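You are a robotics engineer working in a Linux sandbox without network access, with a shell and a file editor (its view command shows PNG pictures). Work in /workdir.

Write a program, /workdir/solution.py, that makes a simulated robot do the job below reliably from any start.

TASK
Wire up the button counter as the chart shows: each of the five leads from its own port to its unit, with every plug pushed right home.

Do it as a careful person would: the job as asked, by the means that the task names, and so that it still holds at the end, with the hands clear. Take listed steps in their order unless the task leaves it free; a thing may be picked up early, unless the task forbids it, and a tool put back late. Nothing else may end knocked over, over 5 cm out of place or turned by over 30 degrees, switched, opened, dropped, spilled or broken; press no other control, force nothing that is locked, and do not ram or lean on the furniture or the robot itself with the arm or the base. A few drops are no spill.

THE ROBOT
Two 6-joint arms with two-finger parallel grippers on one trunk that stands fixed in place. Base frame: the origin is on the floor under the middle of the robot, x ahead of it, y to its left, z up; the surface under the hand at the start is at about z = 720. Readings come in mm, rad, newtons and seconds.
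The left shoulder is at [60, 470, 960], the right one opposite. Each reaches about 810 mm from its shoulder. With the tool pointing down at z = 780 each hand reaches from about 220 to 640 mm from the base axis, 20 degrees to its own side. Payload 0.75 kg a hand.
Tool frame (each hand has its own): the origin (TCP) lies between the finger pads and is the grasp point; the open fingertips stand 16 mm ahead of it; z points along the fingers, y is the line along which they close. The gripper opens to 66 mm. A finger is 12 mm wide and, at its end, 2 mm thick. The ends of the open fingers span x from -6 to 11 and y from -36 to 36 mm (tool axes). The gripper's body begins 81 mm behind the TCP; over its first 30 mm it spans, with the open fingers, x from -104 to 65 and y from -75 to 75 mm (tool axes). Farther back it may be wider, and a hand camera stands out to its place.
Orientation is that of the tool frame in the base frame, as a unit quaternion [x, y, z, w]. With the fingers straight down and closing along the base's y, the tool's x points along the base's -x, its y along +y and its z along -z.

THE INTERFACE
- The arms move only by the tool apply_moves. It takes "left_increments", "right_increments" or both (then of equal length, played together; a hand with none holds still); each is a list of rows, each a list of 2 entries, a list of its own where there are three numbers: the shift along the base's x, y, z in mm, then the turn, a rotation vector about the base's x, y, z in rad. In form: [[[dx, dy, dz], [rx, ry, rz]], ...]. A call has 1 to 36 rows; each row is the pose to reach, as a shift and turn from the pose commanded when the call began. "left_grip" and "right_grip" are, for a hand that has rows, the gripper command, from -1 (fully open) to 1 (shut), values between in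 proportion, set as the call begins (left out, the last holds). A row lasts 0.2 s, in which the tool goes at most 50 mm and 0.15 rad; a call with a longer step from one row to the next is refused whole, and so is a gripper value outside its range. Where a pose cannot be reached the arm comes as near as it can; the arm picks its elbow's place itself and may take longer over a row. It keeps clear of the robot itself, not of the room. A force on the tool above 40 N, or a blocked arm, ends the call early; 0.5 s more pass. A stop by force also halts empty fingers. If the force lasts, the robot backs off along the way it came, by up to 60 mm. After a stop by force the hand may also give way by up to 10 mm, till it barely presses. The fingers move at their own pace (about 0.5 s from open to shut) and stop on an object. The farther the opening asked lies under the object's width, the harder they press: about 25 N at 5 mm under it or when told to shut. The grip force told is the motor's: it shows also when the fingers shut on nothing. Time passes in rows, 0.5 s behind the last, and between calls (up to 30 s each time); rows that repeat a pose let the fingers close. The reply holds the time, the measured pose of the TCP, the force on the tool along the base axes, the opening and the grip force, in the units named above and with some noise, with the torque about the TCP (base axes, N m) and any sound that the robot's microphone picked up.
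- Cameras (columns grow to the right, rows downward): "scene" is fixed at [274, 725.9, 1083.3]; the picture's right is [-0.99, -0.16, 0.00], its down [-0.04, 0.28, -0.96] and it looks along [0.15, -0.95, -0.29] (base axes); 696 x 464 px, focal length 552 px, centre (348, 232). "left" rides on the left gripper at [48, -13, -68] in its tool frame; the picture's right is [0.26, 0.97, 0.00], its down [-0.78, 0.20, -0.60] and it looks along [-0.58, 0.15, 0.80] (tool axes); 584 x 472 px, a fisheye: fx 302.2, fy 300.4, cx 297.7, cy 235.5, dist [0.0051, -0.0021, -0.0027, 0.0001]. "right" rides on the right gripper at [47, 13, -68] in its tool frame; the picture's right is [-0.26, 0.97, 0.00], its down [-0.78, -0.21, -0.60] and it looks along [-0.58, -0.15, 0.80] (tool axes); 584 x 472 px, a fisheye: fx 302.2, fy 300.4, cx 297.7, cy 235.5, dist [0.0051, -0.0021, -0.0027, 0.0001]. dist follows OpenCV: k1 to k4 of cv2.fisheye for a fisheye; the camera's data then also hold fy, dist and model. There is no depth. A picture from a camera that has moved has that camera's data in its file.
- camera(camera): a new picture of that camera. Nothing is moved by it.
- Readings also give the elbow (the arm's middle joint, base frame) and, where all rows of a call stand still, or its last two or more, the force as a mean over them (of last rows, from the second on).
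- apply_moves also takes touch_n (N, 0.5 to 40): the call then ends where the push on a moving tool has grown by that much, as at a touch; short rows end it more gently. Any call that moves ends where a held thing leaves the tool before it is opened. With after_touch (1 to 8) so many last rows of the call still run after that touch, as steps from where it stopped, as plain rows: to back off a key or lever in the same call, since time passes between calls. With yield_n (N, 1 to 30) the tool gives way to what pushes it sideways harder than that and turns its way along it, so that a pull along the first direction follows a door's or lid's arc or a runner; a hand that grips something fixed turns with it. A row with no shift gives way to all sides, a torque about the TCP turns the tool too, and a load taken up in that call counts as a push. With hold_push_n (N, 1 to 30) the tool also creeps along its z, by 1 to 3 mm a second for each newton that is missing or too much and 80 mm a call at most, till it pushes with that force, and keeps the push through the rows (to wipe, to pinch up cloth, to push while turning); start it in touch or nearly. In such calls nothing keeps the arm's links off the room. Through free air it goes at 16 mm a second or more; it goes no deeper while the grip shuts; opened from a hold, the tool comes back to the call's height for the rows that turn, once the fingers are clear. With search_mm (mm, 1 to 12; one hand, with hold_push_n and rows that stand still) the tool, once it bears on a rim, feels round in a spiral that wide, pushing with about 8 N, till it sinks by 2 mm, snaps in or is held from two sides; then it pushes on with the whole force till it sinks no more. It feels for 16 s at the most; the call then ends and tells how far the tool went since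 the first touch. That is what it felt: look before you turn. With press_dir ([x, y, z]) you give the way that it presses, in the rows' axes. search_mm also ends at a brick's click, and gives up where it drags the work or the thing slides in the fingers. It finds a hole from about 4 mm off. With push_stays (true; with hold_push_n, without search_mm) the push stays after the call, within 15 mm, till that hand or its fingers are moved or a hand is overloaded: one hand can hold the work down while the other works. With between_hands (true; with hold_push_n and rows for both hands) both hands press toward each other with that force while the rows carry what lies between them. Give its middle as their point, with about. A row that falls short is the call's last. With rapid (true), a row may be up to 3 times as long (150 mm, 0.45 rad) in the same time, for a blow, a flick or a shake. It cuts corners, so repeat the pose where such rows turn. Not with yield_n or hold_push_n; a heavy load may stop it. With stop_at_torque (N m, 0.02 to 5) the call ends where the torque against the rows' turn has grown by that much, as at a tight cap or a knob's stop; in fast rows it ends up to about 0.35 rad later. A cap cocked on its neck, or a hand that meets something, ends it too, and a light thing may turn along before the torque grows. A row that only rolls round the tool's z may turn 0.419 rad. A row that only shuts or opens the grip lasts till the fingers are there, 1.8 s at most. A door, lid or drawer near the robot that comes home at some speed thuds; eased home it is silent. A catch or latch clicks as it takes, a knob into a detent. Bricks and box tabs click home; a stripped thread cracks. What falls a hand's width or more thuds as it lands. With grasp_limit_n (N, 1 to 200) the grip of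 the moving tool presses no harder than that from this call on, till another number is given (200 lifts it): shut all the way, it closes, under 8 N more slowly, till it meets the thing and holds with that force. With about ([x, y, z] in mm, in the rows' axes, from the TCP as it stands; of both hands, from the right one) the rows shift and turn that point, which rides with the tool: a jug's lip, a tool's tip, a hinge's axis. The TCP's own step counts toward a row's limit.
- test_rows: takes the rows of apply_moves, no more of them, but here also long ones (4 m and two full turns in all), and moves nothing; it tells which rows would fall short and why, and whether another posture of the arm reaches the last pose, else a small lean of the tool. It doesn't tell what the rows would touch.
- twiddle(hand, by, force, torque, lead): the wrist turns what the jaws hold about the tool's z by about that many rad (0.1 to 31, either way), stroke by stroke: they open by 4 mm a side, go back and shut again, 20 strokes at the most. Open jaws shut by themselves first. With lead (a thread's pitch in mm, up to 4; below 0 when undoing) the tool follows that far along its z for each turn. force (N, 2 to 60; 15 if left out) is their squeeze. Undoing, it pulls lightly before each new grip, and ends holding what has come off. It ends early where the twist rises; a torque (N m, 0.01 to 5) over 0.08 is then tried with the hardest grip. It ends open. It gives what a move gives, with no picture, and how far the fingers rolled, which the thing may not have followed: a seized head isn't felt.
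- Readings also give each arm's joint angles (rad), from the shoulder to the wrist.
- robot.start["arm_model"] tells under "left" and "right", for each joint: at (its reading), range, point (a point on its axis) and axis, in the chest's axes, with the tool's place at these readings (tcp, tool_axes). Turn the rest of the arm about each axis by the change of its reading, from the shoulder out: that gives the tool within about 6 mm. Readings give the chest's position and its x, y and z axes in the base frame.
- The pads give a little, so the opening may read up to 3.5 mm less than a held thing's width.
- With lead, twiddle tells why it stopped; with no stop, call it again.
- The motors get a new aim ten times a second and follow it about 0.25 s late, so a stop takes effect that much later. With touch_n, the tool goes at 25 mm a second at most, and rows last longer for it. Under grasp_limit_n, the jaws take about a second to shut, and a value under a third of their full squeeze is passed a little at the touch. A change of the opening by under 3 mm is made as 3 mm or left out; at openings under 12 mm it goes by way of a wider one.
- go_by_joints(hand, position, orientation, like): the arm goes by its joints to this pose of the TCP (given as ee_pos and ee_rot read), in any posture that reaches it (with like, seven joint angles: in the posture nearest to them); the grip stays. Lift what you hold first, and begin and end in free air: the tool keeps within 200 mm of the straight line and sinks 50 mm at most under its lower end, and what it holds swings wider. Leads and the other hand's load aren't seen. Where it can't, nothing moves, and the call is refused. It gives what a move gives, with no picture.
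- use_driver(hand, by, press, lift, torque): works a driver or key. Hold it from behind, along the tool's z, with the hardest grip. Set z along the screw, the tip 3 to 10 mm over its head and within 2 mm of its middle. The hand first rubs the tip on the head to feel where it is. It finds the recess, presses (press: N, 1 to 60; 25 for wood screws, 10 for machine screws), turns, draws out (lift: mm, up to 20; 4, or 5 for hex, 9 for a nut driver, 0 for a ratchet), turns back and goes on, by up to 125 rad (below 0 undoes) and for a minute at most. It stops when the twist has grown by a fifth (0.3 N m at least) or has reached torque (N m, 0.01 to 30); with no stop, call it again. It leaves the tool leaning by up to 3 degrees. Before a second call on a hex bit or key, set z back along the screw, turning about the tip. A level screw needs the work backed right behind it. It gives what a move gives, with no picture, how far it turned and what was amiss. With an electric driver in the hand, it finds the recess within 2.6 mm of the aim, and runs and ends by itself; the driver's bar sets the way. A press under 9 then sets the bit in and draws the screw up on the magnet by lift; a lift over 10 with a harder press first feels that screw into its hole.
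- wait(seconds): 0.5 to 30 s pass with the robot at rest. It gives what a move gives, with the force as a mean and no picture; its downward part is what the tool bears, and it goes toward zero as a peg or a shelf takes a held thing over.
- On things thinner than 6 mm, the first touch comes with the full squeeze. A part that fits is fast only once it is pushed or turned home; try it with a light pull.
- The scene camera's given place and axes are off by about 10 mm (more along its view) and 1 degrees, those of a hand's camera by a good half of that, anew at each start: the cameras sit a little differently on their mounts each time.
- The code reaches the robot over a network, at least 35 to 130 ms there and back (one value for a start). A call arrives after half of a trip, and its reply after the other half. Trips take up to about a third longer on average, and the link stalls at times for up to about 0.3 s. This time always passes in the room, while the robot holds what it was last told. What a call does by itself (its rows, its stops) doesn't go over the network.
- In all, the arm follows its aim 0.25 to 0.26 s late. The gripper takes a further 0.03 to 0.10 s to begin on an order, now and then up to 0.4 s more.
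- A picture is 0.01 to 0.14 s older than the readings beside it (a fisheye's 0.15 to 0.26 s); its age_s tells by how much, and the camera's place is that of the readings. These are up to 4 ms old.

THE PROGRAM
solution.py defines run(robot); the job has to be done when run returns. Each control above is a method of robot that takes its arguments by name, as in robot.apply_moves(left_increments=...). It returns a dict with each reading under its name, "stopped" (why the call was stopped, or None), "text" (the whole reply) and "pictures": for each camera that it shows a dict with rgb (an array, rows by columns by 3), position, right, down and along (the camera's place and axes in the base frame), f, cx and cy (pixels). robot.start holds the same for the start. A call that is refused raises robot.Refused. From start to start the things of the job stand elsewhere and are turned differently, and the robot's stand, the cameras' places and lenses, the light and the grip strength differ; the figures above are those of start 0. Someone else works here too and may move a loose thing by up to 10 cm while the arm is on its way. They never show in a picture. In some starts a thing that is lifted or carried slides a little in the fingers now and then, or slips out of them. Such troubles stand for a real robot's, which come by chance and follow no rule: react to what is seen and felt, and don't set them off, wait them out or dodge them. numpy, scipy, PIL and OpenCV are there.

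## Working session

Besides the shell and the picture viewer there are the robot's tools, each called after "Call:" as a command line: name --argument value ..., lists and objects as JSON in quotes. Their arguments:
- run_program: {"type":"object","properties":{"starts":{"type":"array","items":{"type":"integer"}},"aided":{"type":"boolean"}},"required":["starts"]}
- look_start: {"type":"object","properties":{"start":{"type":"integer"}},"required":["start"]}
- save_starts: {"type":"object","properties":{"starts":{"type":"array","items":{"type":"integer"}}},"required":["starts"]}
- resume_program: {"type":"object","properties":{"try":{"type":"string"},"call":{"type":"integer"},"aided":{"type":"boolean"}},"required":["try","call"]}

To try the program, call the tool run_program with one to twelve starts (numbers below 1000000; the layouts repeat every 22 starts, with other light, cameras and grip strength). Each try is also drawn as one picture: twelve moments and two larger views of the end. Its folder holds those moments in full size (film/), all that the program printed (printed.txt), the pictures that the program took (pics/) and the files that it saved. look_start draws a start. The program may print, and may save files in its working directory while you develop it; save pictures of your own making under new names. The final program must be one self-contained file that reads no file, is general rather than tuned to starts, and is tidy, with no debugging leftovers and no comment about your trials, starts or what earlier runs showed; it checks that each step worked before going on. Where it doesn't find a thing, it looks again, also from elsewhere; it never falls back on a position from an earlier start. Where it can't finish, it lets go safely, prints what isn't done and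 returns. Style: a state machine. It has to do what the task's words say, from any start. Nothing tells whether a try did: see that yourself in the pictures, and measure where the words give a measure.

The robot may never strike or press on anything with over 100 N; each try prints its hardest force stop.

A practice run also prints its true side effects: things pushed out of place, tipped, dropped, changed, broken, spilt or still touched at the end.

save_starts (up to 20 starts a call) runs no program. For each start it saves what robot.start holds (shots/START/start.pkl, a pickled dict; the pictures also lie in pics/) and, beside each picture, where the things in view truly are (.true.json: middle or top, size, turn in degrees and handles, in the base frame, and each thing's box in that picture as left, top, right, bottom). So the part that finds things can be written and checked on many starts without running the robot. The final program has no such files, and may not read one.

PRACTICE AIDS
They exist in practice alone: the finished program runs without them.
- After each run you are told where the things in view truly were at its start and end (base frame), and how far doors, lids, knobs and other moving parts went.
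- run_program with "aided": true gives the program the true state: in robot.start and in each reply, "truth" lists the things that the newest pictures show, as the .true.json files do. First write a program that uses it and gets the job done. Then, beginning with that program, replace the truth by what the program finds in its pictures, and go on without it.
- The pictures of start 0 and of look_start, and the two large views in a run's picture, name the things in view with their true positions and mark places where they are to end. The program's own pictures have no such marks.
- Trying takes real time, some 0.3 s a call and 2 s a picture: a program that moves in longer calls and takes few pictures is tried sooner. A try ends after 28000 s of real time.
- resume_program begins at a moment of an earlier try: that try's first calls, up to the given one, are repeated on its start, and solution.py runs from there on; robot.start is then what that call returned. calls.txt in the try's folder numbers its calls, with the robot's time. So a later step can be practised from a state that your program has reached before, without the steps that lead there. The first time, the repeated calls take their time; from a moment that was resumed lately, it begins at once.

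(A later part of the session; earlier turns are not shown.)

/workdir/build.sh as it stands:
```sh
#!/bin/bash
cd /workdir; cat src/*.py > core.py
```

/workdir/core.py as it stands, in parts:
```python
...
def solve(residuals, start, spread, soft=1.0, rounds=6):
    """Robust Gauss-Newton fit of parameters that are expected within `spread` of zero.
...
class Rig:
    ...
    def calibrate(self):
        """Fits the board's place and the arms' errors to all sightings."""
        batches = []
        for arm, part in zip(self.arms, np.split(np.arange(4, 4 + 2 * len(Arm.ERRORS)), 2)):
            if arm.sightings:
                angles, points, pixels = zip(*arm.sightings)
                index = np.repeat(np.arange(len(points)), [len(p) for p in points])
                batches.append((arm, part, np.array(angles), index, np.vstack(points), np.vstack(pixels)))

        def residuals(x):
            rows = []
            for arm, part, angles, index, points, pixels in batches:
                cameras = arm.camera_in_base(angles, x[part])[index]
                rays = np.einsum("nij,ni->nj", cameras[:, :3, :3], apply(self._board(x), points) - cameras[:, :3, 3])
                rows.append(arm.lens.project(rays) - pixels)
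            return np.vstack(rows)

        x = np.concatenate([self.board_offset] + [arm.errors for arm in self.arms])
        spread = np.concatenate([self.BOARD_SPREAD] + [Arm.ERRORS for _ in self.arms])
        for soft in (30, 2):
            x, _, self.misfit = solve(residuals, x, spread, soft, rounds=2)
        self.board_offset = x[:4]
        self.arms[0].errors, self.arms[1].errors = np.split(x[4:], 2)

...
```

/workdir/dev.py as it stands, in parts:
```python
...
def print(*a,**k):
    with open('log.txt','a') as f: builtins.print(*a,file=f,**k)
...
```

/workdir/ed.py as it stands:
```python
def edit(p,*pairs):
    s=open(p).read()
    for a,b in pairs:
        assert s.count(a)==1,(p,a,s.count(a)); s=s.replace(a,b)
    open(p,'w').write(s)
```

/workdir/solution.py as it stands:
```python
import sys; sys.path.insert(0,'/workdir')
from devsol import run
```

```bash
cd /workdir && grep -n "misfit" *.py | grep -v "^core.py" | head; python - <<'E'
from ed import edit
edit('src/c_arm.py',("            x, _, self.misfit = solve(residuals, x, spread, soft, rounds=2)\n","            x = solve(residuals, x, spread, soft, rounds=2)[0]\n"))
E
./build.sh && python -m pyflakes core.py; awk 'length>120' core.py | wc -l; cp core.py cores/core_032.py; cp core.py solution.py; python -c "import solution; print('ok')"; cat brief.py; cat devsol.py | head -80
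```

```text
devsol.py:32:            if name=='calibrate': x=(s.rig.board[:3,3],[len(a.sightings) for a in s.rig.arms],float(np.median(s.rig.misfit).round(2)))
theld3.py:21:        step, _, misfit = solve(residuals, step, spread, soft=1.0, rounds=3)
theld3.py:22:    return plug(step), float((misfit * noise < 0.9).sum() / len(points)), step
0
ok
"""the unusual lines of each run's brief"""
import sys,re
for d in sys.argv[1:]:
    print('==',d)
    for l in open(d+'/brief.txt').read().split('\n'):
        l=re.sub(r'( i)+','',l); l=re.sub(r'( \d+:-?\d+){4,}( \d+:-?\d+\*)',r' ..\2',l); l=re.sub(r' gap(-?0\.\d|-1\.\d)/(-0.3|0.2|0.7)',' g',l)
        if re.search('SET_|PUT_|BACK|FAIL|RES|REC|<|END|Err|None',l.replace('INSPECT-FAIL','')): print(l.replace('INSPECT-FAIL','IF')[:330])
"""development wrapper: runs core.Job with logging against the truth (when aided)"""
import sys; sys.path.insert(0,'/workdir')
import core
from exp import *
from core import *
STATES='calibrate survey choose inspect approach grasp lift present line_up enter push back_off release reseat set_down put_back recover check'.split()
def run(robot,Base=Job,most=1500):
    r=Proxy(robot); t0=time.process_time(); w0=time.time(); B=open('brief.txt','w')
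    def brief(t): B.write(t); B.flush()
    class J(Base):
        def O(s):
            b=s.rig.board[:3,3]; return np.array([496.7+50*round((b[0]-497)/50),50*round(b[1]/50),765.5])
        def true(s,lead,P):
            L,pin=LEN[lead.colour]; c=apply(P,[pin-L/2,0,0])
            T=[(np.array(t['centre'])-s.O(),t['yaw']+90,90-t['tilt']) for t in r.truth if t['name']==lead.colour+' plug']
            return c,(min(T,key=lambda t:np.linalg.norm(t[0]-c)) if T else (c*np.nan,np.nan,np.nan))
        def err(s,lead,P):
            c,(m,yaw,pitch)=s.true(lead,P); d=show(P)
            return np.r_[c-m,(d[3]-yaw+180)%360-180,d[4]-pitch].round(1)
        def held(s): return s.err(s.lead,s.arm.pose@s.hold)
        def press(s,force,still=False,*a):
            out=super().press(force,still,*a); h=s.arm.reply.get('heard') or ''; st=s.arm.reply['stopped'] or ''
            log('      F %d%s'%(force,'s' if still else 'w'),s.tip().round(1),'err',s.held(),s.arm.force,h,st[30:60])
            brief(' %d:%.0f%s'%(force,out,'*' if h else '!' if st else '')); return out
        def seated(s):
            g=super().seated(); e=s.err(s.lead,at_port(s.plan.port)); t='None' if g is None else '%.1f'%-g[0,3]
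            log('      gap',s.plan.port.name,t,g is None or round(heading(g),1),'true',e); brief(' gap%s/%s'%(t,e[0])); return g
    def wrap(name):
        f=getattr(Base,name)
        def g(s,*a):
            n=r.n; out=f(s,*a); p=s.plan; x=''; to=getattr(out,'__name__',None)
            if name=='calibrate': x=(s.rig.board[:3,3],[len(a.sightings) for a in s.rig.arms],float(np.median(s.rig.misfit).round(2)))
            if name=='survey': x=' '.join('%s(%d,%d,%d)%s%s'%(g.lead.colour[:3],*g.middle[:2],heading(g.pose),'' if g.fitted else '?','!' if np.abs(s.err(g.lead,g.pose)[:3]).max()>8 else '') for g in s.table.plugs)
            if name=='choose' and to in('inspect','approach'):
                x='%s %s %.2f %s %s %s %s slide %s err %s'%(p.plug.lead.colour,show(p.plug.pose).round().astype(int).tolist(),p.plug.score,p.arm.side,tuple(p.grasp),p.port.name,'direct' if p.direct else 'move',p.slide[:2].round(),s.err(p.plug.lead,p.plug.pose).tolist())
                if to=='approach': brief('\n%4d %s(%d,%d,%d)%s %s%s%s%s:'%(n,p.plug.lead.colour[:3],*p.plug.middle[:2],heading(p.plug.pose),'' if p.plug.fitted else '?',p.arm.side[0],str(tuple(p.grasp)).replace(' ','').replace(',0,0,0.7',''),'s%d'%np.linalg.norm(p.slide) if np.linalg.norm(p.slide)>21 else '','>'+p.port.name[:7] if p.direct else ' move'))
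                else: brief(' i')
            if name in('grasp','present') and s.hold is not None and s.arm.squeeze>5: x='w %.1f/%d err %s roll %d pads %s'%(s.arm.width,s.arm.squeeze,s.held(),s.roll,apply(inv(s.hold),[3,0,14]).round(1))
            if name in('set_down','put_back','recover','reseat','back_off'): brief(' '+name.upper())
            if (name,to) in(('grasp','survey'),('approach','survey'),('inspect','survey'),('choose','survey')): brief(' %s-FAIL'%name.upper())
            if (name,to)==('choose','check'): brief('\n%4d check'%n)
            log('%4d %-8s'%(n,name),'->',to,x)
            if r.n>most: log('too many calls'); return None
            return out
        g.__name__=name; setattr(J,name,g)
    for name in STATES: wrap(name)
    j=J(r); run0=Arm._run; held0=core.fit_held; grip0=Arm.grip; draped0=core.draped
    def _run(a,path,lags,*x,**k):
        ok=run0(a,path,lags,*x,**k); miss=np.linalg.norm((a.linkage.forward(path[-1])[0]-a.linkage.forward(a.angles)[0])[:3,3])
        reach=[l for l in a.reply['text'].split('\n') if 'out of reach' in l]; st=a.reply['stopped'] or ''
        if not ok or miss>9 or a.reply.get('heard') or reach: log('      call',r.n,'miss %.1f'%miss,show(a.pose)[:3],a.force,a.reply.get('heard') or '',st[:80],reach[0][-90:] if reach else '')
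        if st or reach: brief(' <%d %s>'%(r.n,'force' if 'force on' in st else 'blocked' if 'blocked' in st else 'reach' if reach else st[:40]))
        return ok
    def held(*a):
        h=held0(*a); log('      held share %.2f'%h[1],'moved',show(inv(a[2])@h[0])); brief(' h'+('%.2f'%h[1])[1:]); return h
    def grip(a,o):
        ok=grip0(a,o)
        if o==0: log('      shut',a.width,a.squeeze); brief(' w%.1f'%a.width)
        return ok
    def draped(*a):
        d=draped0(*a)
        if d: log('      draped',r.n); brief(' DRAPED%d'%r.n)
        return d
    Arm._run=_run; core.fit_held=held; Arm.grip=grip; core.draped=draped
    try: j.run()
    except Exception: log(traceback.format_exc()); brief('\n'+traceback.format_exc()[-400:])
    Arm._run=run0; core.fit_held=held0; Arm.grip=grip0; core.draped=draped0
    t='END calls %d cpu %.0f wall %.0f missing %s'%(r.n,time.process_time()-t0,time.time()-w0,[p.name for l in LEADS for p in l.ports if p not in j.seatings or not j.seatings[p].home]); log(t); brief('\n'+t+'\n'); r.save()
python3.13: No module named pyflakes
```

```bash
cd /workdir && sed -i 's/,float(np.median(s.rig.misfit).round(2)))/)/' devsol.py && grep -n "name=='calibrate'" devsol.py && cmp core.py solution.py
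```

```text
32:            if name=='calibrate': x=(s.rig.board[:3,3],[len(a.sightings) for a in s.rig.arms])
```

Call:
run_program --starts '[220,221,222,223,224,225,226,227,228,229,230]'

```text
start 220: the program ran to its end; ended at 731 s after 460 calls; force stops 0; side effects: none; picture: runs/032_start220/film.png
truly, at the start (base frame, mm): blue lead middle [433.0, -66.0, 726.0]; blue plug middle [369.0, 107.0, 726.0], turned 52.0 degrees; blue plug middle [509.0, -228.0, 730.0], turned 171.0 degrees; red lead middle [358.0, -56.0, 723.0]; red plug middle [401.0, 214.0, 726.0], turned -2.0 degrees; red plug middle [318.0, -327.0, 728.0], turned 174.0 degrees; black lead middle [318.0, -223.0, 722.0]; black plug middle [293.0, 79.0, 726.0], turned 5.0 degrees; black plug middle [343.0, -526.0, 726.0], turned -175.0 degrees; green lead middle [442.0, -233.0, 723.0]; green plug middle [456.0, 8.0, 726.0], turned -16.0 degrees; green plug middle [449.0, -476.0, 726.0], turned -174.0 degrees; yellow lead middle [502.0, -287.0, 722.0]; yellow plug middle [513.0, -111.0, 726.0], turned -4.0 degrees; yellow plug middle [490.0, -462.0, 726.0], turned 176.0 degrees; new sieve middle [387.0, 390.0, 733.0], turned -90.0 degrees
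truly, at the end (base frame, mm): blue lead middle [517.0, 15.0, 759.0]; blue plug middle [533.0, 95.0, 766.0], turned -87.0 degrees; blue plug middle [533.0, -20.0, 766.0], turned 90.0 degrees; red lead middle [475.0, 62.0, 747.0]; red plug middle [541.0, 245.0, 766.0], turned -90.0 degrees; red plug middle [541.0, -60.0, 766.0], turned -89.0 degrees; black lead middle [491.0, -224.0, 765.0]; black plug middle [531.0, -100.0, 766.0], turned -90.0 degrees; black plug middle [530.0, -474.0, 766.0], turned -93.0 degrees; green lead middle [502.0, -180.0, 765.0]; green plug middle [530.0, -140.0, 766.0], turned -90.0 degrees; green plug middle [530.0, -368.0, 766.0], turned -91.0 degrees; yellow lead middle [436.0, -224.0, 752.0]; yellow plug middle [533.0, -180.0, 766.0], turned -90.0 degrees; yellow plug middle [533.0, -268.0, 766.0], turned -90.0 degrees; new sieve middle [387.0, 390.0, 733.0], turned -90.0 degrees
All five leads are plugged in.

start 221: the program ran to its end; ended at 1606 s after 1056 calls; force stops 1, the hardest at 51 N; side effects: none; picture: runs/032_start221/film.png
truly, at the start (base frame, mm): blue lead middle [460.0, 15.0, 722.0]; blue plug middle [507.0, 194.0, 726.0], turned -6.0 degrees; blue plug middle [417.0, -164.0, 726.0], turned 178.0 degrees; red lead middle [472.0, 60.0, 723.0]; red plug middle [466.0, 332.0, 726.0], turned -3.0 degrees; red plug middle [453.0, -209.0, 726.0], turned 171.0 degrees; black lead middle [359.0, -104.0, 722.0]; black plug middle [411.0, 195.0, 726.0], turned -10.0 degrees; black plug middle [306.0, -404.0, 726.0], turned 170.0 degrees; green lead middle [381.0, -212.0, 723.0]; green plug middle [370.0, 31.0, 727.0], turned 6.0 degrees; green plug middle [383.0, -455.0, 726.0],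 turned -180.0 degrees; yellow lead middle [479.0, -223.0, 724.0]; yellow plug middle [455.0, -49.0, 726.0], turned 10.0 degrees; yellow plug middle [499.0, -398.0, 726.0], turned -173.0 degrees; new sieve middle [387.0, 390.0, 733.0], turned -90.0 degrees
truly, at the end (base frame, mm): blue lead middle [465.0, 56.0, 742.0]; blue plug middle [533.0, 95.0, 766.0], turned -91.0 degrees; blue plug middle [533.0, -20.0, 766.0], turned -90.0 degrees; red lead middle [445.0, 63.0, 737.0]; red plug middle [541.0, 245.0, 766.0], turned -90.0 degrees; red plug middle [541.0, -60.0, 766.0], turned 90.0 degrees; black lead middle [404.0, -271.0, 740.0]; black plug middle [530.0, -100.0, 767.0], turned -90.0 degrees; black plug middle [531.0, -475.0, 766.0], turned -90.0 degrees; green lead middle [422.0, -224.0, 744.0]; green plug middle [530.0, -140.0, 767.0], turned -90.0 degrees; green plug middle [530.0, -368.0, 766.0], turned -90.0 degrees; yellow lead middle [438.0, -221.0, 747.0]; yellow plug middle [533.0, -180.0, 766.0], turned -90.0 degrees; yellow plug middle [533.0, -268.0, 766.0], turned -90.0 degrees; new sieve middle [387.0, 390.0, 733.0], turned -90.0 degrees
All five leads are plugged in.

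start 222: the program ran to its end; ended at 902 s after 583 calls; force stops 3, the hardest at 40 N; side effects: none; picture: runs/032_start222/film.png
truly, at the start (base frame, mm): blue lead middle [474.0, 24.0, 723.0]; blue plug middle [481.0, 210.0, 726.0], turned 3.0 degrees; blue plug middle [447.0, -159.0, 729.0], turned 171.0 degrees; red lead middle [414.0, 7.0, 723.0]; red plug middle [386.0, 280.0, 726.0], turned 5.0 degrees; red plug middle [463.0, -261.0, 726.0], turned -162.0 degrees; black lead middle [323.0, -254.0, 722.0]; black plug middle [283.0, 47.0, 726.0], turned 8.0 degrees; black plug middle [364.0, -555.0, 726.0], turned -172.0 degrees; green lead middle [441.0, -126.0, 722.0]; green plug middle [445.0, 117.0, 726.0], turned -4.0 degrees; green plug middle [426.0, -368.0, 726.0], turned 175.0 degrees; yellow lead middle [514.0, -250.0, 722.0]; yellow plug middle [509.0, -74.0, 726.0], turned 1.0 degrees; yellow plug middle [518.0, -426.0, 726.0], turned -179.0 degrees; new sieve middle [387.0, 390.0, 733.0], turned -90.0 degrees
truly, at the end (base frame, mm): blue lead middle [436.0, 48.0, 744.0]; blue plug middle [533.0, 95.0, 766.0], turned -90.0 degrees; blue plug middle [533.0, -20.0, 766.0], turned -90.0 degrees; red lead middle [439.0, 58.0, 740.0]; red plug middle [541.0, 245.0, 766.0], turned 121.0 degrees; red plug middle [541.0, -60.0, 766.0], turned -90.0 degrees; black lead middle [417.0, -268.0, 740.0]; black plug middle [530.0, -99.0, 766.0], turned -93.0 degrees; black plug middle [530.0, -475.0, 766.0], turned -90.0 degrees; green lead middle [460.0, -199.0, 745.0]; green plug middle [530.0, -139.0, 767.0], turned -92.0 degrees; green plug middle [530.0, -368.0, 766.0], turned -90.0 degrees; yellow lead middle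 [438.0, -232.0, 751.0]; yellow plug middle [533.0, -180.0, 766.0], turned -90.0 degrees; yellow plug middle [533.0, -268.0, 766.0], turned -90.0 degrees; new sieve middle [387.0, 390.0, 733.0], turned -90.0 degrees
All five leads are plugged in.

start 223: the program ran to its end; ended at 684 s after 449 calls; force stops 0; side effects: none; picture: runs/032_start223/film.png
truly, at the start (base frame, mm): blue lead middle [423.0, -44.0, 722.0]; blue plug middle [422.0, 142.0, 726.0], turned 0.0 degrees; blue plug middle [424.0, -230.0, 726.0], turned -180.0 degrees; red lead middle [345.0, -2.0, 722.0]; red plug middle [323.0, 271.0, 726.0], turned 5.0 degrees; red plug middle [367.0, -276.0, 726.0], turned -175.0 degrees; black lead middle [307.0, -248.0, 722.0]; black plug middle [292.0, 55.0, 726.0], turned 3.0 degrees; black plug middle [323.0, -551.0, 726.0], turned -177.0 degrees; green lead middle [405.0, -291.0, 722.0]; green plug middle [375.0, -49.0, 726.0], turned 7.0 degrees; green plug middle [435.0, -532.0, 726.0], turned -173.0 degrees; yellow lead middle [497.0, -290.0, 722.0]; yellow plug middle [499.0, -114.0, 726.0], turned -1.0 degrees; yellow plug middle [495.0, -466.0, 726.0], turned 179.0 degrees
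truly, at the end (base frame, mm): blue lead middle [444.0, 17.0, 743.0]; blue plug middle [533.0, 95.0, 766.0], turned -90.0 degrees; blue plug middle [533.0, -20.0, 766.0], turned -90.0 degrees; red lead middle [417.0, 90.0, 738.0]; red plug middle [541.0, 245.0, 766.0], turned -90.0 degrees; red plug middle [541.0, -60.0, 766.0], turned -90.0 degrees; black lead middle [440.0, -237.0, 748.0]; black plug middle [530.0, -99.0, 766.0], turned -92.0 degrees; black plug middle [531.0, -475.0, 766.0], turned -91.0 degrees; green lead middle [414.0, -256.0, 741.0]; green plug middle [530.0, -140.0, 767.0], turned -91.0 degrees; green plug middle [530.0, -368.0, 766.0], turned -89.0 degrees; yellow lead middle [439.0, -223.0, 744.0]; yellow plug middle [533.0, -180.0, 766.0], turned -90.0 degrees; yellow plug middle [533.0, -268.0, 766.0], turned -90.0 degrees; new sieve middle [387.0, 390.0, 733.0], turned -90.0 degrees
All five leads are plugged in.

start 224: the program ran to its end; ended at 736 s after 502 calls; force stops 0; side effects: none; picture: runs/032_start224/film.png
truly, at the start (base frame, mm): blue lead middle [432.0, 71.0, 722.0]; blue plug middle [424.0, 256.0, 726.0], turned 0.0 degrees; blue plug middle [446.0, -115.0, 726.0], turned -176.0 degrees; red lead middle [391.0, -28.0, 722.0]; red plug middle [391.0, 244.0, 726.0], turned 5.0 degrees; red plug middle [425.0, -295.0, 726.0], turned -160.0 degrees; black lead middle [351.0, -190.0, 722.0]; black plug middle [289.0, 107.0, 726.0], turned 12.0 degrees; black plug middle [413.0, -488.0, 726.0], turned -168.0 degrees; green lead middle [439.0, -153.0, 726.0]; green plug middle [411.0, 85.0, 729.0], turned 20.0 degrees; green plug middle [447.0, -394.0, 726.0], turned -175.0 degrees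; yellow lead middle [517.0, -250.0, 722.0]; yellow plug middle [517.0, -74.0, 726.0], turned 0.0 degrees; yellow plug middle [517.0, -426.0, 726.0], turned -180.0 degrees; new sieve middle [387.0, 390.0, 733.0], turned -90.0 degrees
truly, at the end (base frame, mm): blue lead middle [463.0, -6.0, 753.0]; blue plug middle [533.0, 95.0, 766.0], turned -90.0 degrees; blue plug middle [533.0, -20.0, 766.0], turned -89.0 degrees; red lead middle [465.0, 40.0, 753.0]; red plug middle [541.0, 245.0, 766.0], turned -89.0 degrees; red plug middle [541.0, -60.0, 766.0], turned -90.0 degrees; black lead middle [459.0, -241.0, 755.0]; black plug middle [531.0, -100.0, 766.0], turned -90.0 degrees; black plug middle [530.0, -474.0, 766.0], turned -93.0 degrees; green lead middle [449.0, -204.0, 742.0]; green plug middle [530.0, -140.0, 767.0], turned -90.0 degrees; green plug middle [530.0, -368.0, 766.0], turned -91.0 degrees; yellow lead middle [445.0, -200.0, 746.0]; yellow plug middle [533.0, -180.0, 766.0], turned -90.0 degrees; yellow plug middle [533.0, -268.0, 766.0], turned -90.0 degrees; new sieve middle [387.0, 390.0, 733.0], turned -90.0 degrees
All five leads are plugged in.

start 225: the program ran to its end; ended at 1608 s after 968 calls; force stops 0; side effects: none; picture: runs/032_start225/film.png
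truly, at the start (base frame, mm): blue lead middle [406.0, 168.0, 722.0]; blue plug middle [417.0, 354.0, 726.0], turned -4.0 degrees; blue plug middle [394.0, -17.0, 726.0], turned 176.0 degrees; red lead middle [301.0, -24.0, 722.0]; red plug middle [283.0, 249.0, 726.0], turned 4.0 degrees; red plug middle [320.0, -297.0, 726.0], turned -176.0 degrees; black lead middle [355.0, -30.0, 722.0]; black plug middle [344.0, 273.0, 726.0], turned 2.0 degrees; black plug middle [366.0, -334.0, 726.0], turned -178.0 degrees; green lead middle [413.0, -156.0, 722.0]; green plug middle [433.0, 87.0, 726.0], turned -9.0 degrees; green plug middle [399.0, -399.0, 726.0], turned 176.0 degrees; yellow lead middle [439.0, -247.0, 722.0]; yellow plug middle [438.0, -71.0, 726.0], turned 2.0 degrees; yellow plug middle [440.0, -423.0, 726.0], turned -179.0 degrees
truly, at the end (base frame, mm): blue lead middle [394.0, 59.0, 749.0]; blue plug middle [483.0, 145.0, 766.0], turned -90.0 degrees; blue plug middle [483.0, 30.0, 766.0], turned -90.0 degrees; red lead middle [377.0, 117.0, 741.0]; red plug middle [491.0, 295.0, 766.0], turned -90.0 degrees; red plug middle [491.0, -10.0, 766.0], turned -90.0 degrees; black lead middle [390.0, -190.0, 742.0]; black plug middle [480.0, -51.0, 765.0], turned -90.0 degrees; black plug middle [480.0, -424.0, 766.0], turned 88.0 degrees; green lead middle [420.0, -230.0, 748.0]; green plug middle [480.0, -318.0, 766.0], turned -89.0 degrees; green plug middle [480.0, -90.0, 766.0], turned -90.0 degrees; yellow lead middle [388.0, -169.0, 744.0]; yellow plug middle [483.0, -130.0, 766.0], turned -90.0 degrees; yellow plug middle [483.0, -218.0, 766.0], turned -90.0 degrees; new sieve middle [337.0, 440.0, 733.0], turned -90.0 degrees
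All five leads are plugged in.

start 226: the program ran to its end; ended at 978 s after 621 calls; force stops 1, the hardest at 54 N; side effects: none; picture: runs/032_start226/film.png
truly, at the start (base frame, mm): blue lead middle [457.0, -119.0, 722.0]; blue plug middle [476.0, 66.0, 726.0], turned -8.0 degrees; blue plug middle [453.0, -304.0, 726.0], turned -180.0 degrees; red lead middle [420.0, -199.0, 722.0]; red plug middle [409.0, 75.0, 726.0], turned 2.0 degrees; red plug middle [432.0, -472.0, 726.0], turned -178.0 degrees; black lead middle [350.0, -139.0, 722.0]; black plug middle [378.0, 163.0, 726.0], turned -5.0 degrees; black plug middle [322.0, -442.0, 726.0], turned 175.0 degrees; green lead middle [367.0, -292.0, 722.0]; green plug middle [386.0, -50.0, 726.0], turned -5.0 degrees; green plug middle [347.0, -535.0, 726.0], turned 175.0 degrees; yellow lead middle [488.0, -340.0, 722.0]; yellow plug middle [488.0, -164.0, 726.0], turned 0.0 degrees; yellow plug middle [489.0, -516.0, 726.0], turned -180.0 degrees; new sieve middle [387.0, 340.0, 733.0], turned -90.0 degrees
truly, at the end (base frame, mm): blue lead middle [482.0, -72.0, 754.0]; blue plug middle [533.0, 45.0, 766.0], turned -90.0 degrees; blue plug middle [533.0, -70.0, 766.0], turned -90.0 degrees; red lead middle [431.0, 12.0, 742.0]; red plug middle [541.0, 195.0, 766.0], turned 90.0 degrees; red plug middle [541.0, -110.0, 766.0], turned -90.0 degrees; black lead middle [433.0, -332.0, 741.0]; black plug middle [531.0, -150.0, 766.0], turned -90.0 degrees; black plug middle [531.0, -525.0, 766.0], turned -90.0 degrees; green lead middle [463.0, -246.0, 754.0]; green plug middle [530.0, -190.0, 766.0], turned -90.0 degrees; green plug middle [530.0, -418.0, 766.0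], turned -90.0 degrees; yellow lead middle [469.0, -227.0, 755.0]; yellow plug middle [533.0, -230.0, 766.0], turned -91.0 degrees; yellow plug middle [533.0, -318.0, 766.0], turned -91.0 degrees; new sieve middle [387.0, 340.0, 733.0], turned -90.0 degrees
All five leads are plugged in.

start 227: the program ran to its end; ended at 1873 s after 1189 calls; force stops 0; side effects: none; picture: runs/032_start227/film.png
truly, at the start (base frame, mm): blue lead middle [447.0, 65.0, 722.0]; blue plug middle [451.0, 251.0, 726.0], turned -1.0 degrees; blue plug middle [443.0, -121.0, 726.0], turned 178.0 degrees; red lead middle [423.0, -22.0, 723.0]; red plug middle [416.0, 251.0, 726.0], turned 3.0 degrees; red plug middle [408.0, -295.0, 726.0], turned 177.0 degrees; black lead middle [427.0, -228.0, 722.0]; black plug middle [398.0, 73.0, 726.0], turned 5.0 degrees; black plug middle [444.0, -530.0, 726.0], turned -176.0 degrees; green lead middle [465.0, -183.0, 723.0]; green plug middle [507.0, 56.0, 726.0], turned -7.0 degrees; green plug middle [423.0, -422.0, 726.0], turned 166.0 degrees; yellow lead middle [501.0, -230.0, 723.0]; yellow plug middle [475.0, -56.0, 727.0], turned 14.0 degrees; yellow plug middle [516.0, -405.0, 726.0], turned -174.0 degrees; new sieve middle [387.0, 390.0, 733.0], turned -90.0 degrees
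truly, at the end (base frame, mm): blue lead middle [461.0, 3.0, 749.0]; blue plug middle [533.0, 95.0, 766.0], turned -96.0 degrees; blue plug middle [533.0, -20.0, 766.0], turned -90.0 degrees; red lead middle [457.0, 61.0, 740.0]; red plug middle [541.0, 245.0, 766.0], turned -90.0 degrees; red plug middle [541.0, -60.0, 766.0], turned 89.0 degrees; black lead middle [446.0, -245.0, 735.0]; black plug middle [531.0, -100.0, 766.0], turned -91.0 degrees; black plug middle [531.0, -475.0, 766.0], turned -90.0 degrees; green lead middle [488.0, -194.0, 765.0]; green plug middle [480.0, -58.0, 755.0], turned -82.0 degrees; green plug middle [530.0, -368.0, 766.0], turned -90.0 degrees; yellow lead middle [438.0, -226.0, 744.0]; yellow plug middle [533.0, -180.0, 766.0], turned -90.0 degrees; yellow plug middle [533.0, -268.0, 766.0], turned -90.0 degrees; new sieve middle [387.0, 390.0, 733.0], turned -90.0 degrees
Not pushed home: green lead at PRINT

start 228: the program ran to its end; ended at 738 s after 479 calls; force stops 0; side effects: none; picture: runs/032_start228/film.png
truly, at the start (base frame, mm): blue lead middle [415.0, 68.0, 722.0]; blue plug middle [395.0, 253.0, 726.0], turned 6.0 degrees; blue plug middle [436.0, -117.0, 726.0], turned -174.0 degrees; red lead middle [328.0, 12.0, 722.0]; red plug middle [300.0, 283.0, 726.0], turned 1.0 degrees; red plug middle [325.0, -259.0, 726.0], turned 172.0 degrees; black lead middle [285.0, -124.0, 723.0]; black plug middle [317.0, 168.0, 728.0], turned -26.0 degrees; black plug middle [296.0, -425.0, 726.0], turned 179.0 degrees; green lead middle [401.0, -145.0, 723.0]; green plug middle [463.0, 88.0, 726.0], turned -25.0 degrees; green plug middle [372.0, -386.0, 726.0], turned 175.0 degrees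; yellow lead middle [497.0, -276.0, 722.0]; yellow plug middle [504.0, -100.0, 726.0], turned -2.0 degrees; yellow plug middle [491.0, -451.0, 726.0], turned 178.0 degrees; new sieve middle [387.0, 390.0, 733.0], turned -90.0 degrees
truly, at the end (base frame, mm): blue lead middle [437.0, 48.0, 746.0]; blue plug middle [533.0, 95.0, 766.0], turned 45.0 degrees; blue plug middle [533.0, -20.0, 766.0], turned -90.0 degrees; red lead middle [430.0, 63.0, 738.0]; red plug middle [541.0, 245.0, 766.0], turned -90.0 degrees; red plug middle [541.0, -60.0, 766.0], turned -90.0 degrees; black lead middle [445.0, -285.0, 740.0]; black plug middle [530.0, -100.0, 766.0], turned -90.0 degrees; black plug middle [531.0, -475.0, 766.0], turned -90.0 degrees; green lead middle [465.0, -199.0, 743.0]; green plug middle [530.0, -140.0, 767.0], turned -89.0 degrees; green plug middle [530.0, -368.0, 766.0], turned -90.0 degrees; yellow lead middle [438.0, -223.0, 747.0]; yellow plug middle [533.0, -180.0, 766.0], turned -90.0 degrees; yellow plug middle [533.0, -268.0, 766.0], turned -90.0 degrees; new sieve middle [387.0, 390.0, 733.0], turned -90.0 degrees
All five leads are plugged in.

start 229: the program ran to its end; ended at 814 s after 501 calls; force stops 0; side effects: none; picture: runs/032_start229/film.png
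truly, at the start (base frame, mm): blue lead middle [406.0, 164.0, 722.0]; blue plug middle [432.0, 348.0, 726.0], turned -8.0 degrees; blue plug middle [379.0, -20.0, 726.0], turned 172.0 degrees; red lead middle [290.0, -35.0, 722.0]; red plug middle [295.0, 239.0, 726.0], turned -1.0 degrees; red plug middle [285.0, -309.0, 726.0], turned 179.0 degrees; black lead middle [342.0, -112.0, 722.0]; black plug middle [367.0, 191.0, 726.0], turned -5.0 degrees; black plug middle [317.0, -415.0, 726.0], turned 175.0 degrees; green lead middle [418.0, -40.0, 722.0]; green plug middle [458.0, 200.0, 726.0], turned -10.0 degrees; green plug middle [377.0, -281.0, 726.0], turned 170.0 degrees; yellow lead middle [445.0, -100.0, 722.0]; yellow plug middle [465.0, 75.0, 726.0], turned -7.0 degrees; yellow plug middle [425.0, -275.0, 726.0], turned 173.0 degrees
truly, at the end (base frame, mm): blue lead middle [395.0, 62.0, 746.0]; blue plug middle [483.0, 145.0, 766.0], turned -90.0 degrees; blue plug middle [483.0, 30.0, 766.0], turned -89.0 degrees; red lead middle [371.0, 127.0, 738.0]; red plug middle [491.0, 295.0, 766.0], turned -90.0 degrees; red plug middle [491.0, -10.0, 766.0], turned -90.0 degrees; black lead middle [412.0, -182.0, 746.0]; black plug middle [480.0, -50.0, 767.0], turned -89.0 degrees; black plug middle [480.0, -425.0, 766.0], turned -6.0 degrees; green lead middle [366.0, -196.0, 743.0]; green plug middle [480.0, -90.0, 766.0], turned -91.0 degrees; green plug middle [480.0, -318.0, 766.0], turned -90.0 degrees; yellow lead middle [387.0, -172.0, 749.0]; yellow plug middle [483.0, -130.0, 766.0], turned -90.0 degrees; yellow plug middle [483.0, -218.0, 766.0], turned -90.0 degrees; new sieve middle [337.0, 440.0, 733.0], turned -90.0 degrees
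All five leads are plugged in.

start 230: the program ran to its end; ended at 1082 s after 708 calls; force stops 1, the hardest at 40 N; side effects: none; picture: runs/032_start230/film.png
truly, at the start (base frame, mm): blue lead middle [395.0, 4.0, 722.0]; blue plug middle [412.0, 190.0, 726.0], turned -5.0 degrees; blue plug middle [377.0, -181.0, 726.0], turned 175.0 degrees; red lead middle [268.0, 30.0, 723.0]; red plug middle [235.0, 302.0, 726.0], turned 8.0 degrees; red plug middle [276.0, -242.0, 726.0], turned 171.0 degrees; black lead middle [299.0, -180.0, 724.0]; black plug middle [274.0, 120.0, 726.0], turned 9.0 degrees; black plug middle [341.0, -480.0, 726.0], turned -173.0 degrees; green lead middle [323.0, -82.0, 722.0]; green plug middle [357.0, 158.0, 726.0], turned -7.0 degrees; green plug middle [291.0, -323.0, 726.0], turned 179.0 degrees; yellow lead middle [407.0, -203.0, 722.0]; yellow plug middle [442.0, -31.0, 726.0], turned -12.0 degrees; yellow plug middle [371.0, -375.0, 726.0], turned 168.0 degrees; new sieve middle [337.0, 440.0, 733.0], turned -90.0 degrees
truly, at the end (base frame, mm): blue lead middle [384.0, 88.0, 746.0]; blue plug middle [483.0, 145.0, 766.0], turned -90.0 degrees; blue plug middle [483.0, 30.0, 766.0], turned -89.0 degrees; red lead middle [423.0, 84.0, 745.0]; red plug middle [491.0, 295.0, 766.0], turned -90.0 degrees; red plug middle [491.0, -10.0, 766.0], turned -90.0 degrees; black lead middle [415.0, -224.0, 746.0]; black plug middle [481.0, -50.0, 765.0], turned -90.0 degrees; black plug middle [481.0, -425.0, 766.0], turned 115.0 degrees; green lead middle [428.0, -165.0, 738.0]; green plug middle [480.0, -90.0, 767.0], turned -91.0 degrees; green plug middle [480.0, -318.0, 766.0], turned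 -90.0 degrees; yellow lead middle [395.0, -202.0, 755.0]; yellow plug middle [483.0, -130.0, 766.0], turned -90.0 degrees; yellow plug middle [483.0, -218.0, 766.0], turned -90.0 degrees; new sieve middle [337.0, 440.0, 733.0], turned -90.0 degrees
All five leads are plugged in.
```

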